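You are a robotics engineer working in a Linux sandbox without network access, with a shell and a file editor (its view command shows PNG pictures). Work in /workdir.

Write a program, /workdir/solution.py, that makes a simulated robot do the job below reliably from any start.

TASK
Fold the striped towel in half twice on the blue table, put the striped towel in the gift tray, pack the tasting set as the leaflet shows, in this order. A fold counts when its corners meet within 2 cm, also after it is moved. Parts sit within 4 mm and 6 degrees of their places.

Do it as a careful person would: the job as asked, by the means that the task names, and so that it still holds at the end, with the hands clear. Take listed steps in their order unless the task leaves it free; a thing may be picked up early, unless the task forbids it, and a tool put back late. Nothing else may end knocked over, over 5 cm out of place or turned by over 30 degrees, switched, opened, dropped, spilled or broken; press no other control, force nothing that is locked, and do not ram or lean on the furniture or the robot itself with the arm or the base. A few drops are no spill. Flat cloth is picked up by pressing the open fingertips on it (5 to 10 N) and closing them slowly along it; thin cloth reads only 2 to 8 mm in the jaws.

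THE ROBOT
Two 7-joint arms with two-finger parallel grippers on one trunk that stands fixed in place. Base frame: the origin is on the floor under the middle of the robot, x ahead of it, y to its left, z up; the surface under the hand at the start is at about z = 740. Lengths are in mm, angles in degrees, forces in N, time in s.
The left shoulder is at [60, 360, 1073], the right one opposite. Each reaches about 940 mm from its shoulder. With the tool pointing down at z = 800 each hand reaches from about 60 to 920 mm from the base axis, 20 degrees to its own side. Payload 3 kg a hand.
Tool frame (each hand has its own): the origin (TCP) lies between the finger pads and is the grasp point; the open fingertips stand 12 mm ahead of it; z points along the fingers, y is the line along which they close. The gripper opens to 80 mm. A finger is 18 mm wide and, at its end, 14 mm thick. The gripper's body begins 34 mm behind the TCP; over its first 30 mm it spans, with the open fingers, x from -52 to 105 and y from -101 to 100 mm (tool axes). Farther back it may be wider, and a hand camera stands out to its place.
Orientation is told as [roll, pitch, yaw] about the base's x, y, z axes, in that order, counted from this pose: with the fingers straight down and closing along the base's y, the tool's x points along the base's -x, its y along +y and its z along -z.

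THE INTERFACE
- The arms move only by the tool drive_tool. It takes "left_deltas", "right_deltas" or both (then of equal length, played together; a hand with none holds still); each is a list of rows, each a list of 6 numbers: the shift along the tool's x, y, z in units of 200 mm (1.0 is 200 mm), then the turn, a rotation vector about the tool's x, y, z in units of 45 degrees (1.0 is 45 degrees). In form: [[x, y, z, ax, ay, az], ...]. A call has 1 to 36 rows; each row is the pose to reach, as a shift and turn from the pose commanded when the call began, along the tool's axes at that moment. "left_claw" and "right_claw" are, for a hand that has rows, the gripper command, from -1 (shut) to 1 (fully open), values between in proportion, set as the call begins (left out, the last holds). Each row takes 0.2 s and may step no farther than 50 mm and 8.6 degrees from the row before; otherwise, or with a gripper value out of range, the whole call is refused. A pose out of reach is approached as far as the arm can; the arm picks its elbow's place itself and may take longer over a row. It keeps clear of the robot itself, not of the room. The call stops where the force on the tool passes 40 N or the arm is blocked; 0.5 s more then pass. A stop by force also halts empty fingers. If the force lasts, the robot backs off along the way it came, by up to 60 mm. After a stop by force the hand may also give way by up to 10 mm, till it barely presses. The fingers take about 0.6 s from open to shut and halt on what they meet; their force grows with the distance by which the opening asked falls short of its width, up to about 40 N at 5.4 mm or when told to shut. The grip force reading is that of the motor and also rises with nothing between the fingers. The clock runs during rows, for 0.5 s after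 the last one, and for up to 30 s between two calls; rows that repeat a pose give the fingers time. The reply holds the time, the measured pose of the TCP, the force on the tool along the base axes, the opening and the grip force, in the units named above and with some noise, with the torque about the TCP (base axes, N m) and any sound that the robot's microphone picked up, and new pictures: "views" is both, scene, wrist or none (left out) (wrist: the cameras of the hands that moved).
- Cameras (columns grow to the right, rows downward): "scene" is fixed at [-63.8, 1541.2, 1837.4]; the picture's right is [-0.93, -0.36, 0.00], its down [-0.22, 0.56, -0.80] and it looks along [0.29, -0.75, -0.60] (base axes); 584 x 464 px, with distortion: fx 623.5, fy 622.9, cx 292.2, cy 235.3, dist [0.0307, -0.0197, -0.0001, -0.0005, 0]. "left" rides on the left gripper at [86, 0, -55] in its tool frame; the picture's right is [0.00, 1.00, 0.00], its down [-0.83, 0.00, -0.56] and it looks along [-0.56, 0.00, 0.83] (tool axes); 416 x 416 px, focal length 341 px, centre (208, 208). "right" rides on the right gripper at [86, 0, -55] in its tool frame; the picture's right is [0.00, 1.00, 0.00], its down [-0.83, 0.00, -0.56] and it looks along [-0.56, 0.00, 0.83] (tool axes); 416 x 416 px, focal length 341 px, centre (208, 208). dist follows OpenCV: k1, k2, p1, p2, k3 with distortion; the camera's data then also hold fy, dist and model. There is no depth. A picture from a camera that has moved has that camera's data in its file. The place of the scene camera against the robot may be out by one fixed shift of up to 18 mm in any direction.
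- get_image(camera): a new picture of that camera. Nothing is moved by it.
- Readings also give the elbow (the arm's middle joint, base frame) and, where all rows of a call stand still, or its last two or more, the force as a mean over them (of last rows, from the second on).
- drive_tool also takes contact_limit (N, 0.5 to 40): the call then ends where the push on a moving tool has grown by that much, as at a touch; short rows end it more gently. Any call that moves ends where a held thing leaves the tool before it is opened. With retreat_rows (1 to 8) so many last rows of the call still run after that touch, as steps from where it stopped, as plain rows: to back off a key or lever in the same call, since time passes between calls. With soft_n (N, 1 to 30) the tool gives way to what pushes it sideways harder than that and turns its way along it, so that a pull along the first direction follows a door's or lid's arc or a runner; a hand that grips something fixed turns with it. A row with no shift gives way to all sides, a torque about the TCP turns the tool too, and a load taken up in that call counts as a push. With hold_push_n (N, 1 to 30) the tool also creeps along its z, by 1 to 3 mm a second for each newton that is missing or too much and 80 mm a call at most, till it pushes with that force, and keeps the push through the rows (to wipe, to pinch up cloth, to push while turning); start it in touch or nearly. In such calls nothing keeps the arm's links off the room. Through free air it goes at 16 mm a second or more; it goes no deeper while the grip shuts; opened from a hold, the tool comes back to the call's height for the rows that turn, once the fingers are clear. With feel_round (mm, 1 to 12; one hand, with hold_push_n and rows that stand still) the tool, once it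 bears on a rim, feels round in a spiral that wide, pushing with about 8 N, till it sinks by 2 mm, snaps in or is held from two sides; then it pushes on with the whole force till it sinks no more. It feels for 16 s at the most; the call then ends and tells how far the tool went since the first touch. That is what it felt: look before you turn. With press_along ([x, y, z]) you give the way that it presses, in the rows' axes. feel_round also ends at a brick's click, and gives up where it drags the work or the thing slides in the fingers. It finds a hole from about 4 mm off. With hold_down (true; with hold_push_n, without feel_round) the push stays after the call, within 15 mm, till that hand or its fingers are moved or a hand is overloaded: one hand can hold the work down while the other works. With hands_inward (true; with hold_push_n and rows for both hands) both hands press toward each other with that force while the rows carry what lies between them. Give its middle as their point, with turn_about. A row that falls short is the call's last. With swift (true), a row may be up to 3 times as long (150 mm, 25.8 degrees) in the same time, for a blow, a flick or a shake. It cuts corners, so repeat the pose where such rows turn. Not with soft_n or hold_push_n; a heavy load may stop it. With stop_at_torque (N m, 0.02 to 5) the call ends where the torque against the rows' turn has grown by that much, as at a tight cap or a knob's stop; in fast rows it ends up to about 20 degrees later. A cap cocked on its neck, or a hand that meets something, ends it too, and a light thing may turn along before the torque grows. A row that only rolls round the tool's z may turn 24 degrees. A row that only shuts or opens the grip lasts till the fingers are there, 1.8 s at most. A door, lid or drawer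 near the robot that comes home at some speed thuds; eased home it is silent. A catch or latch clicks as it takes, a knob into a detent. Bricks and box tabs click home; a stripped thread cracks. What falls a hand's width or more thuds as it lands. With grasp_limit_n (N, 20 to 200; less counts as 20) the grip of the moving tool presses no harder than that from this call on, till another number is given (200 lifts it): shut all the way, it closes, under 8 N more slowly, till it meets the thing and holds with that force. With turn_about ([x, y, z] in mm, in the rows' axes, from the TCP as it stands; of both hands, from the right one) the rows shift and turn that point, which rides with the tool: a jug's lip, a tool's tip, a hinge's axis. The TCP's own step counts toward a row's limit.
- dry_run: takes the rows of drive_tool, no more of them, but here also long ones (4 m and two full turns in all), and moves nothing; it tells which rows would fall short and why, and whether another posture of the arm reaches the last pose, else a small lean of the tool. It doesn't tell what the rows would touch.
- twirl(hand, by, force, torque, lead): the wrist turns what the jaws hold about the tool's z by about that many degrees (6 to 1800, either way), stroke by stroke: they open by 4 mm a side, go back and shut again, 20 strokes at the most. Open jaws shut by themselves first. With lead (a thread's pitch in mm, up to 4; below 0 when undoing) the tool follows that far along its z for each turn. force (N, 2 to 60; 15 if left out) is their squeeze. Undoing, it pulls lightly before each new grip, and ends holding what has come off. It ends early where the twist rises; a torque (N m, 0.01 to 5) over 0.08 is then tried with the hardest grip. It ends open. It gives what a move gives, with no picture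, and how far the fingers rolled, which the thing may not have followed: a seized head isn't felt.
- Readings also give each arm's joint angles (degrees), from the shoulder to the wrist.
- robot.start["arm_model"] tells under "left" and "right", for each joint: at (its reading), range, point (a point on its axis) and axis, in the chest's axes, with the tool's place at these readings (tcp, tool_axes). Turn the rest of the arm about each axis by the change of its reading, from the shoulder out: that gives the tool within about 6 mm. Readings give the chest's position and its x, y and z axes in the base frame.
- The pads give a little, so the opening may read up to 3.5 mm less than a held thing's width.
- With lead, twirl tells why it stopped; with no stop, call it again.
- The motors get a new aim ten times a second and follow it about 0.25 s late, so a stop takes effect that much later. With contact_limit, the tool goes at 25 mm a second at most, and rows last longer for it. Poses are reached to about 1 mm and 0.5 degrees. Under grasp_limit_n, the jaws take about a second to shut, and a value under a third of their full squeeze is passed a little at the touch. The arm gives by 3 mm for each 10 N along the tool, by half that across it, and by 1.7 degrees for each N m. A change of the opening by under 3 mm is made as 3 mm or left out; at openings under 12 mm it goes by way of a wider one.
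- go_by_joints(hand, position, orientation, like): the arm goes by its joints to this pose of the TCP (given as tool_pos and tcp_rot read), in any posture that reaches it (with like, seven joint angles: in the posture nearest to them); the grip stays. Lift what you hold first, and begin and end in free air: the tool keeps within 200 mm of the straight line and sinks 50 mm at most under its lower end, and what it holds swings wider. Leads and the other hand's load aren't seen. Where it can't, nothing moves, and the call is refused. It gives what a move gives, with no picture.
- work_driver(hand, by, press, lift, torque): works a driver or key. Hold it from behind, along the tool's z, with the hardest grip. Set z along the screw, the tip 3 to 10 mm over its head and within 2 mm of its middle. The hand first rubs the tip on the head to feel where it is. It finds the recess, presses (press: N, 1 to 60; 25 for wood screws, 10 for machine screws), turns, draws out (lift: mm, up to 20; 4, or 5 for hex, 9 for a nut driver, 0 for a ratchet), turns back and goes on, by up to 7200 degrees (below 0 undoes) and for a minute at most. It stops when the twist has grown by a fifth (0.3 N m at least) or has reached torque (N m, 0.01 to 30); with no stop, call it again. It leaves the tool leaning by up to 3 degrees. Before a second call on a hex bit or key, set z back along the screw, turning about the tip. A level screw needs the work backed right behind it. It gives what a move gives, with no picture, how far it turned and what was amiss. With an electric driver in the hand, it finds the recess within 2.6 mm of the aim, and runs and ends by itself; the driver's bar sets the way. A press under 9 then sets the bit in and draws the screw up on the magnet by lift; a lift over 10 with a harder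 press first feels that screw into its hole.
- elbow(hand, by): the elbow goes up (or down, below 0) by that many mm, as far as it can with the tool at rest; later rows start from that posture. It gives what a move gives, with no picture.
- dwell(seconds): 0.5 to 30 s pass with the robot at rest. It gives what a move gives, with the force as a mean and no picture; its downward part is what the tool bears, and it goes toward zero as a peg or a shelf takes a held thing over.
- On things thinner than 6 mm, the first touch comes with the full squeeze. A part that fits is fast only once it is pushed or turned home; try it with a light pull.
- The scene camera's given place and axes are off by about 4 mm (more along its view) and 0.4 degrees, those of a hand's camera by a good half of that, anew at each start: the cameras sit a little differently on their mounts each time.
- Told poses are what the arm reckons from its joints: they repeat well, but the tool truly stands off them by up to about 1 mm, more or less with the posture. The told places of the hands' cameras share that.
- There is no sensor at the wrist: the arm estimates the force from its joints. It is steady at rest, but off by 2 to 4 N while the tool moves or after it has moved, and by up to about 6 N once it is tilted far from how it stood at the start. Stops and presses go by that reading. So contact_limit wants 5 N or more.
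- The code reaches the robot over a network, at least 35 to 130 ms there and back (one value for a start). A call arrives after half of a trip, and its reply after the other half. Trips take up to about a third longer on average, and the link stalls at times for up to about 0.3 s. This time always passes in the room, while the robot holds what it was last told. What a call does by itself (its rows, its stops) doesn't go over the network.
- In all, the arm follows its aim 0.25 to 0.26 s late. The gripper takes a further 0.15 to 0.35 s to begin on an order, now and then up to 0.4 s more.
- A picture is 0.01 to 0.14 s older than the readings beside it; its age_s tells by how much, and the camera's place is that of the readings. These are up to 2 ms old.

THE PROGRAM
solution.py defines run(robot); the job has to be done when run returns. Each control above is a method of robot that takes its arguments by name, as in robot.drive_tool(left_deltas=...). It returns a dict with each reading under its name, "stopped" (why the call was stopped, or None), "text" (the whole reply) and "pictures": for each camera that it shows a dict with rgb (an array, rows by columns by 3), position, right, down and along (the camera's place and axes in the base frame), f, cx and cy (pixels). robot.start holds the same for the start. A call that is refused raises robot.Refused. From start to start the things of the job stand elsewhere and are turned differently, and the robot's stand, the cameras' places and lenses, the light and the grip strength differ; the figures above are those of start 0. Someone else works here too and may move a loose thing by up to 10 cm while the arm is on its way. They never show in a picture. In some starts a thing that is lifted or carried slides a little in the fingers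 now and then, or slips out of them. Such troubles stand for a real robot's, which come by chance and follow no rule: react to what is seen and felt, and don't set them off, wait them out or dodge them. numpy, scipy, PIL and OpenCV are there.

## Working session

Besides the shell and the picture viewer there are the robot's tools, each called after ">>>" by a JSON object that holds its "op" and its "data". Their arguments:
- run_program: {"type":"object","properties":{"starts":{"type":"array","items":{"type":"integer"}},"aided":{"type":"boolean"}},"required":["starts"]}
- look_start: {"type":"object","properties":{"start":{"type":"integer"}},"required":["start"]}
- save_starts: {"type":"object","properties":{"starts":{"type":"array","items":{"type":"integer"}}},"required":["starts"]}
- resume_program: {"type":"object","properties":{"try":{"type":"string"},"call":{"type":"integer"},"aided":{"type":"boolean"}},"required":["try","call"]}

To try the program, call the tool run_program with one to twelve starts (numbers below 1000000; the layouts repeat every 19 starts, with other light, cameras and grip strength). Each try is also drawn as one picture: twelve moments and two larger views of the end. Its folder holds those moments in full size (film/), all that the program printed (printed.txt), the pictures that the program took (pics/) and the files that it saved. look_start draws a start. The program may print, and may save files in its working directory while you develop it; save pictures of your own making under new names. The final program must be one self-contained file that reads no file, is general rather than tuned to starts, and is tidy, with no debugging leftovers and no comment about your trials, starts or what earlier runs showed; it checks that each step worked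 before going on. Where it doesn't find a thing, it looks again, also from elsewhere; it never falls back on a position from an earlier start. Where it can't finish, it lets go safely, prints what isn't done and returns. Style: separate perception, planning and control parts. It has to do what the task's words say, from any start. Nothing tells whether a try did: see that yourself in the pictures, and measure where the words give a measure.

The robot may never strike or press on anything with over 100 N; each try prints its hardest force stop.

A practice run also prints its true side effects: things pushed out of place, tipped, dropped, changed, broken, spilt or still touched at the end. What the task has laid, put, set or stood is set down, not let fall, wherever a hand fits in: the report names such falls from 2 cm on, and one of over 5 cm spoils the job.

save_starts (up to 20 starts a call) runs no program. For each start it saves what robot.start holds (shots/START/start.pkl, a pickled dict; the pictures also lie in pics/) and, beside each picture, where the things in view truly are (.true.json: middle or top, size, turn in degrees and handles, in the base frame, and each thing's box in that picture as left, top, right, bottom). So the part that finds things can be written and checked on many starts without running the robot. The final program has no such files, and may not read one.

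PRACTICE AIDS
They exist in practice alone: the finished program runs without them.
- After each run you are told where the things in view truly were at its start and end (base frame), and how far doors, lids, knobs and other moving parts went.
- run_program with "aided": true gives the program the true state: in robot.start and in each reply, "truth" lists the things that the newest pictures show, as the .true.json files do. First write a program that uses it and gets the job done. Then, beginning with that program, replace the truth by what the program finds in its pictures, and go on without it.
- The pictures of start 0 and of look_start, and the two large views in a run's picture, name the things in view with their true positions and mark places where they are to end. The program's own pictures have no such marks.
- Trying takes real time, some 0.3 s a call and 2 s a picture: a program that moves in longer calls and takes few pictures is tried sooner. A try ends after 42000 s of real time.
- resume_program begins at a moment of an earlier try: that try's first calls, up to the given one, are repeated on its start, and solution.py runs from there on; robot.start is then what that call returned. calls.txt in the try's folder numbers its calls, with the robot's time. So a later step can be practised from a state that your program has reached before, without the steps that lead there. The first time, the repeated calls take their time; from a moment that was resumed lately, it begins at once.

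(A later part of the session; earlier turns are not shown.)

```bash
cd /workdir; ls; ls src dev; wc -l src/* dev/*.py; cat src/a_head.py src/b_view.py
```

```text
__pycache__
dev
pics
runs
shots
solution.py
src
start0
tmp
dev:
base0.py
base1.py
c1.py
c2.py
c3.py
c4.py
c5.py
c6.py
c7.py
col.py
e1.py
e10.py
e11.py
e12.py
e13.py
e14.py
e15.py
e16.py
e2.py
e3.py
e4.py
e5.py
e6.py
e7.py
e8.py
e9.py
keys.py
keys_gen.py
lib.py
logs.sh
map.py
mont.py
rect.py
shots.py
sum20.py
t1.py
t2.py
util.py

src:
a_head.py
b_view.py
c_fit.py
d_tray.py
   62 src/a_head.py
   71 src/b_view.py
   90 src/c_fit.py
   22 src/d_tray.py
   87 dev/base0.py
   72 dev/base1.py
   27 dev/c1.py
   49 dev/c2.py
   54 dev/c3.py
   55 dev/c4.py
   66 dev/c5.py
   48 dev/c6.py
   57 dev/c7.py
   25 dev/col.py
   19 dev/e1.py
   25 dev/e10.py
   31 dev/e11.py
   32 dev/e12.py
   35 dev/e13.py
   23 dev/e14.py
   19 dev/e15.py
   74 dev/e16.py
   21 dev/e2.py
   41 dev/e3.py
   41 dev/e4.py
   28 dev/e5.py
   50 dev/e6.py
   42 dev/e7.py
   16 dev/e8.py
   21 dev/e9.py
    8 dev/keys.py
    4 dev/keys_gen.py
   27 dev/lib.py
   20 dev/map.py
   16 dev/mont.py
    7 dev/rect.py
   18 dev/shots.py
   20 dev/sum20.py
   18 dev/t1.py
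   11 dev/t2.py
   23 dev/util.py
 1475 total
"""Fold the striped towel twice, lay it in the gift tray and pack the tasting set.

Lengths are in mm and angles in degrees, in the robot's base frame. A pose is a pair
(position, rotation matrix). The file has four parts: perception, planning, control, the job.
"""
from collections import namedtuple

import cv2
import numpy as np
from scipy.optimize import least_squares, minimize
from scipy.spatial.transform import Rotation

X, Y, Z = np.eye(3)
HANDS = ("left", "right")
SHOULDER = {"left": np.array([60.0, 360.0]), "right": np.array([60.0, -360.0])}
TABLE = 740.0
CAMERA_AT, CAMERA_ALONG = np.array([86.0, 0.0, -55.0]), np.array([-0.5615, 0.0, 0.8275])


class Trouble(Exception):
    """A step that could not be done."""


def norm(v):
    return np.linalg.norm(v, axis=-1)


def unit(v):
    return v / norm(v)[..., None]


def heading(angle):
    """Level unit vectors at the given angles from the x axis."""
    a = np.radians(angle)
    return np.stack([np.cos(a), np.sin(a), np.zeros_like(a)], -1)


def bearing(v):
    return float(np.degrees(np.arctan2(v[1], v[0])))


def wrap(angle, middle=0.0, period=360.0):
    return (angle - middle + period / 2) % period - period / 2 + middle


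def above(point, height):
    """The point at a height over the table."""
    return np.array([point[0], point[1], TABLE + height])


def apart(a, b):
    """Level distance."""
    return norm(np.asarray(a)[..., :2] - np.asarray(b)[..., :2])


def turn(axis, angle):
    return Rotation.from_rotvec(np.radians(angle) * np.asarray(axis)).as_matrix()


def attitude(yaw, pitch=0.0, roll=0.0):
    return Rotation.from_euler("xyz", [roll, pitch, yaw], degrees=True).as_matrix() @ np.diag([-1.0, 1.0, -1.0])


# ======================================================================================
# Perception
# ======================================================================================

TABLE_COLOUR = np.array([0.20, 0.28, 0.39], np.float32)


class View:
    """A hand camera's picture, colour-balanced, with the camera's corrected place."""

    def __init__(self, picture, tool, gap, mount=np.zeros(6), balance=1.0):
        self.tool, self.gap = tool, gap
        self.told = np.array(picture["position"], float), np.column_stack(
            [picture["right"], picture["down"], picture["along"]])
        self.focal, self.centre = picture["f"], np.array([picture["cx"], picture["cy"]]) - 0.5
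        self.image = cv2.GaussianBlur(np.float32(picture["rgb"]), (0, 0), 0.8) * np.float32(balance)
        self.remount(mount)

    def remount(self, mount):
        """Applies a shift and a turn of the camera on its mount."""
        origin, axes = self.told
        self.origin = origin + axes @ mount[:3]
        self.axes = axes @ Rotation.from_rotvec(np.radians(mount[3:])).as_matrix()

    def project(self, points):
        local = (points - self.origin) @ self.axes
        return local[..., :2] / np.maximum(local[..., 2:], 1e-3) * self.focal + self.centre

    def shows(self, pixels):
        """Whether pixels lie in the picture and off the fingers."""
        u, v = pixels[..., 0], pixels[..., 1]
        rows, columns = self.image.shape[:2]
        fingers = (v > 0.72 * rows) & (np.abs(u - self.centre[0]) > 1.55 * self.gap - 8)
        return (u > 1) & (v > 1) & (u < columns - 2) & (v < rows - 2) & ~fingers

    def colour(self, pixels):
        """The colours at pixels; NaN where they are not seen."""
        flat = np.float32(np.clip(pixels, -9, 9999)).reshape(-1, 2)
        grid = np.resize(flat, (len(flat) // 1024 + 1, 1024, 2))
        colours = cv2.remap(self.image, grid, None, cv2.INTER_LINEAR).reshape(-1, 3)[:len(flat)]
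        return np.where(self.shows(pixels)[..., None], colours.reshape(*pixels.shape[:-1], 3), np.nan)

    def sample(self, points):
        return self.colour(self.project(points))


def tone(colours):
    """Colours as log brightness, redness and blueness."""
    total = colours.sum(-1) + 0.06
    red, green, blue = np.moveaxis(colours, -1, 0)
    return np.stack([np.log(total / 3), (red - green) / total, (blue - green) / total], -1)


def table_balance(view):
    """The gains that give the table, the commonest bluish colour in the view, its usual colour."""
    colours = view.sample(plane_grid((350, 900), (-650, 650), 6, 0)).reshape(-1, 3)
    colours = colours[colours.min(-1) > 12]
    logs = np.log(colours)
    tints = logs[:, ::2] - logs[:, 1:2]
    blueness = tints[:, 1] - tints[:, 0]
    chosen = blueness > np.percentile(blueness, 70)
    for _ in range(10):
        chosen = norm(tints - np.median(tints[chosen], 0)) < 0.12
    return TABLE_COLOUR / np.median(colours[chosen], 0)


def plane_grid(xs, ys, step, height):
    x, y = np.meshgrid(np.arange(*xs, step), np.arange(*ys, step), indexing="ij")
    return np.stack([x, y, np.full(x.shape, TABLE + height)], -1)
```

```bash
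cd /workdir; cat src/c_fit.py src/d_tray.py dev/lib.py dev/t2.py
```

```text
# ---------------------------------------------------------------- fitting outlines to edges

Fit = namedtuple("Fit", "values support")
MOUNT_SPREAD = np.array([2.0, 2.0, 2.0, 0.25, 0.25, 0.25])


def contrast(profiles):
    """Strength of any change of colour along profiles."""
    return norm(np.diff(np.sqrt(profiles), axis=1))


def falling(weights):
    """Strength of the fall of a mix of the colours along profiles."""
    return lambda profiles: -np.diff(profiles @ np.array(weights), axis=1)


def find_edges(view, points, tangents, reach, strength):
    """The strongest edge across an outline near each of its points: pixels, normals, which were found.

    An outline runs anticlockwise, seen from above; profiles run from its inside outward.
    """
    pixels = view.project(points)
    along = unit(view.project(points + tangents) - pixels)
    normals = np.column_stack([-along[:, 1], along[:, 0]])
    steps = np.arange(-reach - 1, reach + 1.1, 0.5)
    profiles = view.colour(pixels[:, None] + steps[:, None] * normals[:, None])
    seen = ~np.isnan(profiles).any((1, 2))
    middles = steps[:-1] + 0.25
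    slopes = cv2.GaussianBlur(np.nan_to_num(strength(profiles)), (5, 1), 1.0)
    peak = np.argmax(slopes * np.exp(-0.5 * (middles / reach) ** 2), 1).clip(1, len(middles) - 2)
    before, at, after = (slopes[np.arange(len(peak)), peak + k] for k in (-1, 0, 1))
    offsets = middles[peak] + (0.25 * (after - before) / np.maximum(2 * at - before - after, 1e-9)).clip(-0.5, 0.5)
    found = seen & (at > 0.007) & (np.abs(offsets) < reach)
    return pixels + offsets[:, None] * normals, normals, found, seen


def fit_outline(views, outline, place, guess, spread, reaches, strength=contrast, mount=None):
    """Fits a thing's place to the edges in the views.

    outline(eye) gives the points and tangents that show from there, in the thing's own frame, and
    place(values) that frame. With a mount, the camera's is fitted too and ends the values.
    """
    count = len(guess)
    if mount is not None:
        guess, spread = np.r_[guess, mount], np.r_[spread, MOUNT_SPREAD]
    values = np.array(guess, float)

    def misses(trial):
        origin, axes = place(trial[:count])
        parts = []
        for view, own, pixels, normals in matches:
            if mount is not None:
                view.remount(trial[count:])
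            parts.append(((view.project(origin + own @ axes.T) - pixels) * normals).sum(1))
        return np.concatenate(parts)

    def cost(trial):
        errors = misses(trial)
        return np.r_[errors / np.sqrt(1 + (errors / soft) ** 2) / 2, (trial - guess) / spread]

    for reach in reaches:
        origin, axes = place(values[:count])
        matches, sought, soft = [], 0, max(reach / 4, 0.7)
        for view in views:
            own, tangents = outline((view.origin - origin) @ axes)
            pixels, normals, found, seen = find_edges(view, origin + own @ axes.T, tangents @ axes.T, reach, strength)
            matches.append((view, own[found], pixels[found], normals[found]))
            sought += max(seen.sum(), 0.4 * len(seen))
        values = least_squares(cost, values, x_scale=spread, diff_step=1e-5, max_nfev=20).x
    return Fit(values, (np.abs(misses(values)) < 1.3).sum() / max(sought, 1))


def ring(radius, height, angles):
    return heading(angles) * radius + Z * height, heading(angles + 90)


def joined(curves):
    return tuple(np.concatenate(column) for column in zip(*curves))


def standing(height):
    """The place of a round thing from its x and y."""
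    return lambda values: (above(values, height), np.eye(3))


def lying(values):
    """The place of a thing on the table from its x, y and yaw."""
    return above(values, 0), turn(Z, values[2])


# ---------------------------------------------------------------- the tray

HOLE_RADIUS, HOLE_PITCH, INSERT_TOP, TRAY_FLOOR = 26.5, 65.0, 20.0, 5.0
GOLD = (0.6, 0.4, -1.0)


def hole_outline(eye, offsets=(0.0,)):
    """The outline of the dark floor that shows through holes along the y axis."""
    curves = []
    for offset in offsets:
        for height, other in ((INSERT_TOP, TRAY_FLOOR), (TRAY_FLOOR, INSERT_TOP)):
            points, tangents = ring(HOLE_RADIUS, height, np.arange(0, 360, 5.0))
            rays = points + Y * offset - eye
            through = norm((points + rays * (other - height) / rays[:, 2:])[:, :2]) < HOLE_RADIUS - 0.3
            curves.append((points[through] + Y * offset, -tangents[through]))
    return joined(curves)


def insert_outline(eye):
    return hole_outline(eye, (-HOLE_PITCH, 0.0, HOLE_PITCH))

import sys,glob,re,os; sys.path.insert(0,'/workdir/dev')
from util import truth,layout,get,start
from shots import load,montage,disp
from col import T,allruns
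for f in sorted(glob.glob('/workdir/src/[a-z]_*.py')): exec(compile(open(f).read(),f,'exec'))
np.set_printoptions(precision=2,suppress=True,linewidth=200)
def views(run,s,mounts=None):
    L=load(run,s); bal={}; out=[]
    for p in L:
        if p['cam'] not in HANDS: continue
        if p['cam'] not in bal: bal[p['cam']]=table_balance(View(p,p['tcp'],p['gap']))
        v=View(p,p['tcp'],p['gap'],(mounts or {}).get(p['cam'],np.zeros(6)),bal[p['cam']]); v.tag=p['tag']; v.cam=p['cam']; v.truth=T(p) if p['truth'] else None; out.append(v)
    return out
def named(t):
    o={}
    for n,k in(('tasting cup','cup'),('cup infuser','infuser'),('cup lid','cup lid')):
        for q in get(t,n): o[k]=q
    for n,k in(('tea caddy','caddy'),('caddy lid','lid')):
        q=get(t,n)
        if len(q)==2: o['green '+k],o['red '+k]=q
    return o
def show(v,marks=(),label='',k=1):
    im=np.clip(v.image[...,::-1]*330,0,255).astype(np.uint8); im=cv2.resize(im,None,fx=k,fy=k)
    for pts,col in marks:
        for u in (np.reshape(pts,(-1,2))+.5)*k:
            if np.all(np.abs(u)<5000): cv2.circle(im,(int(u[0]),int(u[1])),1,col,-1)
    im=im[::-1,::-1].copy(); cv2.putText(im,label,(3,410*k),0,.6*k,(0,255,255),2); return im
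exec(open('/workdir/dev/lib.py').read())
S=(0,16,10,9,5,8,7,11,2,18,12); V={s:[v for v in views('020',s) if v.tag=='cal'] for s in S}
def cal(s):
    t=get(layout(s),'gift tray')[0]; c=np.array(t['centre'])+heading(t['yaw']+90)*125; g=np.r_[c[:2],t['yaw']+90]
    for v in V[s]: v.remount(np.zeros(6))
    f=fit_outline(V[s],insert_outline,lying,g,[50,50,20],(10,5,3,2),falling(GOLD),np.zeros(6))
    e=f.values[:3]-g; e[:2]=e[:2]@turn(Z,g[2])[:2,:2]
    return f,e
if __name__=='__main__':
  for HOLE_RADIUS,HOLE_PITCH,INSERT_TOP in [(26.5,65,20),(26,65,20),(26.5,66,20),(26.5,65.5,20),(26.25,65.5,20),(26.5,65.5,19),(26.5,65.5,21),(26.5,64.5,20)]:
    R=[cal(s) for s in S]; print(HOLE_RADIUS,HOLE_PITCH,INSERT_TOP,np.mean([f.support for f,e in R]).round(3),np.mean([f.values[3:] for f,e in R],0),np.std([f.values[3:] for f,e in R],0),np.mean([e for f,e in R],0),np.std([e for f,e in R],0))
```

```bash
cd /workdir; cat dev/base1.py; echo -------; cat dev/c6.py; echo -------; cat dev/c7.py; echo ------; cat dev/e15.py
```

```text
import numpy as np, pickle, cv2, json
from scipy.spatial.transform import Rotation as Rot
_LOG=open('log.txt','w')
def print(*a):
    _LOG.write(' '.join(str(x) for x in a)+'\n'); _LOG.flush()
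R0=np.diag([-1.,1.,-1.])
X=np.array([1.,0,0]); Y=np.array([0,1.,0]); Z=np.array([0,0,1.]); H=('left','right')
def rpy(r,p,y): return Rot.from_euler('xyz',[r,p,y],degrees=True).as_matrix()@R0
def unit(v): v=np.array(v,float); return v/np.linalg.norm(v)
def tilt(R,u,deg): return Rot.from_rotvec(np.cross(Z,u)*np.radians(deg)).as_matrix()@R
def op(mm): return mm/40-1
class Bot:
    def __init__(s,robot):
        s.r=robot; s.last=robot.start; s.truth=robot.start.get('truth'); s.shots=[]; s.errs=[]
    def pose(s,h): return np.array(s.last[h+'_tool_pos'],float),rpy(*s.last[h+'_tcp_rot'])
    def gap(s,h): return s.last[h+'_finger_gap']
    def rel(s,h,d,R=None): p,Q=s.pose(h); return (p+np.array(d,float),Q if R is None else R)
    def call(s,rows,claw=None,tag=None,**kw):
        a={h+'_deltas':v for h,v in rows.items()}
        if claw: a.update({h+'_claw':float(op(c)) for h,c in claw.items()})
        if tag: kw['views']='wrist'
        s.last=s.r.drive_tool(**a,**kw); s.note(s.last,tag)
        if s.last['stopped']: print('STOPPED',s.last['stopped'][:90],[s.last[h+'_tool_pos'] for h in rows])
        return s.last
    def note(s,r,tag):
        if r.get('truth') is not None: s.truth=r['truth']
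        if tag:
            for c,p in r['pictures'].items():
                s.shots.append(dict({k:v for k,v in p.items() if k!='rgb'},png=cv2.imencode('.png',p['rgb'])[1],tag=tag,cam=c,truth=r.get('truth'),tcp=s.pose(c) if c in H else None,gap=s.gap(c) if c in H else None))
            pickle.dump(s.shots,open('shots.pkl','wb'))
    def still(s,hs,n=1,**kw): return s.call({h:[[0.]*6]*n for h in hs},**kw)
    def go(s,step=40,ang=7,hold=0,wait=0,tag=None,**kw):
        W={h:kw.pop(h) for h in H if h in kw}; W={h:w if isinstance(w,list) else [w] for h,w in W.items()}
        n=max(map(len,W.values())); W={h:[s.pose(h)]+w+[w[-1]]*(n-len(w)) for h,w in W.items()}
        W={h:[(np.array(p,float),R) for p,R in w] for h,w in W.items()}
        P={h:[w[0]]*wait for h,w in W.items()}
        for i in range(n):
            rv={h:Rot.from_matrix(w[i][1].T@w[i+1][1]).as_rotvec() for h,w in W.items()}
            k=max(1,*(int(np.ceil(max(np.linalg.norm(w[i+1][0]-w[i][0])/step,np.degrees(np.linalg.norm(rv[h]))/ang))) for h,w in W.items()))
            for h,w in W.items(): P[h]+=[(w[i][0]+(w[i+1][0]-w[i][0])*j/k,w[i][1]@Rot.from_rotvec(rv[h]*j/k).as_matrix()) for j in range(1,k+1)]
        P={h:v+[v[-1]]*hold for h,v in P.items()}; N=len(P[h])
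        for i in range(0,N,36):
            rows={}
            for h,v in P.items():
                p,R=s.pose(h); rows[h]=[list(map(float,np.r_[R.T@(q-p)/200,Rot.from_matrix(R.T@Q).as_rotvec()/(np.pi/4)])) for q,Q in v[i:i+36]]
            s.call(rows,tag=tag if i+36>=N else None,**kw)
            if s.last['stopped']: return False
            if 'short by' in s.last['text']:
                print('SHORT',[l[:200] for l in s.last['text'].split('\n') if 'short by' in l],[(s.last[h+'_tool_pos'],[int(a) for a in s.last[h+'_joint angles']]) for h in P]); return False
        for h,v in P.items():
            p,R=s.pose(h); e=p-v[-1][0]; s.errs.append((s.last['time'],h[0],e.round(1).tolist(),round(np.degrees(Rot.from_matrix(R.T@v[-1][1]).magnitude()),1),step))
        json.dump(s.errs,open('errs.json','w'))
        return True
    def pic(s,c,tag):
        r=s.r.get_image(camera=c); s.note(r,tag); return r['pictures'][c]
    def say(s,tag='',hands=H):
        l=s.last
        print(tag,'t',l['time'],*[f"| {h[0]} {l[h+'_tool_pos']} Fz{l[h+'_wrist_force'][2]} gap {l[h+'_finger_gap']}" for h in hands])
def things(t): return t['things'] if isinstance(t,dict) else t
def find(t,name,key='centre'): return [o for o in things(t) if o['name']==name and key in o]
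CAMP=np.array([86,0,-55.]); CAMA=np.array([-.5615,0,.8275])
def lookat(target,d,yaw,pitch,roll=0):
    R=rpy(roll,pitch,yaw)
    return (np.array(target,float)-R@CAMA*d-R@CAMP,R)
def towel(b):
    t=find(b.truth,'striped towel')
    return t[0] if t else None
def corners(b): return np.array(towel(b)['own_corners'])
def tw(b,tag=''):
    t=towel(b); print(tag,t and (np.array(t['own_corners'])-[b.E,0,740]).astype(int).tolist(),t and t['top_z']-740)
def spread(b,tag):
    c=corners(b); tw(b,tag+' SPREAD %.1f'%max(np.linalg.norm(p-q) for p in c for q in c))
-------
def pinchn(b,g,R,W,F=6,z0=759,lim=30,tag=None):
    hs=list(g)
    b.go(**{h:[(np.r_[g[h][:2],860],R[h]),(np.r_[g[h][:2],785],R[h])] for h in hs},claw={h:W for h in hs})
    for h in hs:
        b.go(**{h:(np.r_[g[h][:2],z0],R[h])},step=12)
        b.still([h],5,hold_push_n=F)
        b.still([h],claw={h:0},grasp_limit_n=lim,hold_push_n=F,tag=tag)
        if b.last['stopped']: b.still([h],2,claw={h:0},grasp_limit_n=lim)
    tw(b,'pinch %s'%[b.gap(h) for h in hs])
def hanglay(b,g,R,u,L,land,zr,tag):
    "lay moving along u; hands end at land[h]"
    P=lambda h,s,z:(np.r_[(land[h]-u*s)[:2],740+z],R[h])
    b.go(**{h:[b.rel(h,Z*60),b.rel(h,Z*(L+15)),P(h,L+67,L+25)] for h in H},step=25,hold=3,tag=tag+'hang'); tw(b,'hang %s'%[b.gap(h) for h in H])
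    b.go(**{h:[P(h,L+52,L+8),P(h,L-30,L-14),P(h,52,72),P(h,18,zr+16),P(h,0,zr)] for h in H},step=20)
    b.still(H,claw={h:40 for h in H})
    b.go(**{h:[b.rel(h,u*8+Z*20),b.rel(h,Z*170)] for h in H},step=25,tag=tag+'up'); spread(b,'up')
def fold1(b,xe,yc,W=42,bias=1.5,ins=8):
    NL,NR,FR,FL=corners(b); u=unit((FL+FR-NL-NR)*[1,1,0]); a=np.degrees(np.arctan2(u[1],u[0])); n=np.cross(Z,u)
    g={'right':(NL+NR)/2+u*ins+n*bias,'left':(FL+FR)/2-u*ins+n*bias}; D=np.linalg.norm(g['left']-g['right'])
    b.go(right=(np.r_[g['right'][0]+20,g['right'][1]-20,1000],rpy(0,8,a)),left=(np.r_[g['left'][0]+20,g['left'][1]+40,1000],rpy(0,-5,a)),tag='towel')
    pinchn(b,g,{h:rpy(0,0,a) for h in H},W,z0=757)
    hanglay(b,g,{h:rpy(0,0,0) for h in H},-Y,197,{'right':np.array([xe+ins,yc-98,0]),'left':np.array([xe+ins+D,yc-98,0])},19,'f1')
YAW={'left':-90,'right':90}
def survey(b):
    b.go(left=lookat([520,290,740],600,0,26),right=lookat([520,-300,740],600,0,26),claw={h:80 for h in H},tag='survey')
def drag(b,G,psi0,tray,hz,W,mode):
    h='right'; d=lambda a:np.array([np.cos(np.radians(a)),np.sin(np.radians(a)),0])
    a=tray['yaw']-90; psi=(a-37)%180-180; C=np.array(tray['top'])
    off=180 if mode==0 else 90
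    R=lambda p:rpy(0,0,p+off-(0 if mode==0 else -0))
    g=G-d(psi0)*(20 if mode==0 else 18)
    pinchn(b,{h:g},{h:R(psi0)},W,z0=760,tag='tip')
    Gf=C+d(psi)*105; A=Gf-d(psi)*340; A[0]=max(A[0],b.E+50)
    p=b.pose(h)[0].copy(); p[2]=0; com=p-d(psi0)*125; path=[]
    A[2]=Gf[2]=0
    for q in (A,Gf):
        n=int(np.linalg.norm(q-p)/20)+1
        for i in range(1,n+1):
            r=p+(q-p)*i/n; v=unit(r-com); com=r-v*125
            rem=np.linalg.norm(r-Gf); z=740+(hz if rem>50 else 44+(hz-44)*rem/50)
            if q is A: z=min(z,760+12*i)
            path.append((r+Z*z,R(np.degrees(np.arctan2(v[1],v[0])))))
        p=q
    k=len(path)-12
    b.go(right=path[:k],step=25,tag='drag'); spread(b,'drag')
    b.go(right=path[k:k+5],step=25,tag='drag'); b.go(right=path[k+5:]+[(Gf+Z*763,path[-1][1])],step=25,tag='drag'); spread(b,'in')
    b.still([h],claw={h:36}); b.go(right=b.rel(h,Z*120))
    b.go(right=lookat(C,330,0,20),claw={'right':80},tag='tray'); spread(b,'tray'); print('tray centre',np.array(towel(b)['centre'])-tray['top'],towel(b)['lies_open'],psi)
-------
from scipy.optimize import minimize
SH={'left':np.array([60,360.]),'right':np.array([60,-360.])}
def lean(h,th): return tilt(rpy(0,0,YAW[h]),-X,th)
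def tippose(h,tip,th,W):
    t=np.radians(th); zt=np.array([np.sin(t),0,-np.cos(t)]); yt=np.array([np.cos(t),0,np.sin(t)])
    return (np.array(tip,float)+W/2*yt-12*zt,lean(h,th))
def pagelift(b,E,e,ys,th=18,hh=18,push=10,inw=14,name='lift'):
    hs=list(ys); T=lambda h,x,z,t=th,W=80:tippose(h,[x,ys[h],740+z],t,W)
    b.go(**{h:T(h,e-8,100) for h in hs},claw={h:80 for h in hs},tag=name+'hover')
    b.go(**{h:T(h,e-8,25) for h in hs},step=25)
    xp=min(e+push,E-12)
    b.go(**{h:T(h,e-2,-hh) for h in hs},step=12)
    b.go(**{h:[T(h,xp,-hh),T(h,min(xp+8,E-8),0,26),T(h,xp+inw,14,32)] for h in hs},step=6,ang=3)
    for W1,dx,z in((50,4,22),(24,7,28),(0,9,32)):
        b.go(**{h:T(h,xp+inw+dx,z,32,W1) for h in hs},step=9,wait=1,claw={h:W1 for h in hs},tag=name+'shut' if W1==0 else None)
    tw(b,'closed %s'%[b.gap(h) for h in hs])
def toedge(b,E,d,F):
    c=corners(b); xe=c[:2,0].mean(); y=c[:2,1].mean()-98; h='right'; R=rpy(0,0,0); x=xe+d+16
    b.go(left=([E+250,y+260,1000],rpy(0,0,-60)),right=[([x,y,830],R),([x,y,775],R)],claw={h:50})
    b.go(right=([x,y,758],R),step=12); b.still([h],5,hold_push_n=F)
    b.go(right=b.rel(h,X*(E-d-xe)),step=6,hold=1,hold_push_n=F); b.say('dragged',[h])
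    b.go(right=b.rel(h,Z*100),step=25,tag='edge'); tw(b,'edge')
def fold2(b,E,ys,dy,za,xa,low,tl,k,xe):
    P=lambda h,x,z,t=0,dy=0:([x,ys[h]+dy,740+z],lean(h,t))
    xf=corners(b)[2:,0].mean(); xs=xf-148.5
    b.go(**{h:[P(h,E+30,80,20,dy*.3),P(h,xs-30,za-15,8,dy*.6),P(h,xs+xa,za,0,dy)] for h in H},step=20,tag='top'); tw(b,'top')
    b.go(**{h:[P(h,xs+xa/2+62,za-30,-tl*.6,dy),P(h,xf-k-26,low+42,-tl,dy)] for h in H},step=15,tag='mid'); tw(b,'mid')
    b.go(**{h:[P(h,xf-k,low,-tl,dy)] for h in H},step=12,tag='land'); tw(b,'land')
    b.still(H,claw={h:24 for h in H})
    b.go(**{h:[b.rel(h,[22,0,4]),b.rel(h,[24,0,40],lean(h,-tl*.5)),b.rel(h,[-40,0,150],lean(h,0))] for h in H},step=15,tag='folded'); spread(b,'folded')
def dirn(a): return np.array([np.cos(np.radians(a)),np.sin(np.radians(a))])
def trail(p0,psi0,via,n=40,l=130):
    t=np.linspace(0,1,n+1)[1:,None]; P=(1-t)**3*p0+3*t*(1-t)**2*via[0]+3*t*t*(1-t)*via[1]+t**3*via[2]
    a=np.radians(psi0); A=[]; S=[]; p=p0
    for r in P:
        s=r-p; st=np.arctan2(s[1],s[0])-a; st=(st+np.pi)%(2*np.pi)-np.pi; a+=st-2*np.arctan(np.tan(st/2)*np.exp(-np.hypot(*s)/l)); A.append(a); S.append((st,np.hypot(*s))); p=r
    return P,np.degrees(A),np.array(S)
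def plan_drag(p0,psi0,Gf,psi,E):
    def cost(v):
        P,A,S=trail(p0,psi0,[v[:2],v[2:],Gf]); r=np.linalg.norm(P-SH['right'],axis=1); com=P[:,0]-100*np.cos(np.radians(A))
        pen=lambda x:np.sum(np.maximum(x,0)**2)/len(x)
        return (A[-1]-psi)**2+np.sum(S[:,1]*(.02+S[:,0]**4*.1))+pen(285-r)+pen(r-780)+pen(E+30-P[:,0])+pen(E+90-com)+pen(P[:,0]-max(Gf[0],E+330))+pen(com-max(E+300,Gf[0]+100))
    r=min((minimize(cost,np.r_[p0+dirn(a0)*100,Gf-dirn(psi)*150],method='Nelder-Mead',options=dict(maxfev=400,xatol=2,fatol=.2)) for a0 in(psi0,-60)),key=lambda r:r.fun)
    return trail(p0,psi0,[r.x[:2],r.x[2:],Gf])
def drag2(b,G,psi0,tray,hz,W):
    h='right'; psi=(tray['yaw']-127)%180-180; C=np.array(tray['top']); R=lambda p,t=0:tilt(rpy(0,0,p+180),-np.r_[dirn(p),0],t)
    g=G[:2]-dirn(psi0)*20
    pinchn(b,{h:g},{h:R(psi0)},W,z0=760,tag='tip')
    Gf=C[:2]+dirn(psi)*95; P,A,S=plan_drag(g,psi0,Gf,psi,b.E); s=np.cumsum(S[:,1]); rem=s[-1]-s
    print('plan',psi,A[-1].round(),s[-1].round(),np.degrees(S[::5,0]).round())
    z=np.minimum(np.minimum(25+s*.8,hz),40+rem*.5)
    path=[(np.r_[p,740+zz],R(a,12*np.clip(1-r/150,0,1))) for p,a,zz,r in zip(P,A,z,rem)][1::2]
    b.go(right=path[:10],step=25); spread(b,'drag')
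    b.go(right=path[10:]+[(np.r_[Gf,764],path[-1][1])],step=25,tag='in')
    b.still([h],claw={h:36}); b.go(right=b.rel(h,Z*150))
    b.go(right=lookat(C,380,0,20),claw={'right':80},tag='tray'); spread(b,'tray'); t=towel(b); v=np.array(t['centre'])-corners(b).mean(0)
    print('tray centre',np.array(t['centre'])-tray['top'],t['lies_open'],np.degrees(np.arctan2(v[1],v[0])).round()-psi)
------
def run(robot):
    b=Bot(robot); s=startno(robot); b.E=E=EDGE[s%19]
    V={0:(140,20,21,15,8),16:(140,20,35,25,14),10:(150,20,35,25,14),9:(130,30,35,25,14),5:(140,20,45,25,22),8:(150,20,45,25,22),7:(130,30,45,25,22),11:(145,10,28,22,8),2:(140,40,28,22,8),14:(155,20,28,22,12),18:(140,20,55,25,30),12:(135,45,35,25,14)}[s]
    print('start',s,V)
    survey(b)
    tray=find(robot.start['truth'],'gift tray','top') or find(b.shots[0]['truth'],'gift tray','top'); tray=tray[0]
    ty=towel(b)['centre'][1]; yc=float(np.clip(ty-10,-25,30))
    fold1(b,E+25,yc)
    toedge(b,E,28,5)
    c=corners(b); xe=c[:2,0].min(); yf=c[:2,1].mean(); dy=c[2:,1].mean()-yf
    if np.linalg.norm(c[0]-c[1])>25: return
    ys={'left':yf-22,'right':yf-197+26}
    b.go(right=([E+80,yc-150,930],rpy(0,0,60)),left=([E+230,yc+160,930],rpy(0,0,-60)),claw={h:80 for h in H},tag='strip')
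    pagelift(b,E,xe,ys)
    if min(b.gap(h) for h in H)<1: return
    fold2(b,E,ys,dy+5,*V,xe)
    c=corners(b); k=c.mean(0)
    b.go(left=([E+150,300,980],rpy(0,0,-60)),right=b.rel('right',Z*20,rpy(0,0,53)),tag='pack')
    drag2(b,k-X*145-Y*192,-127,tray,70,50)
```

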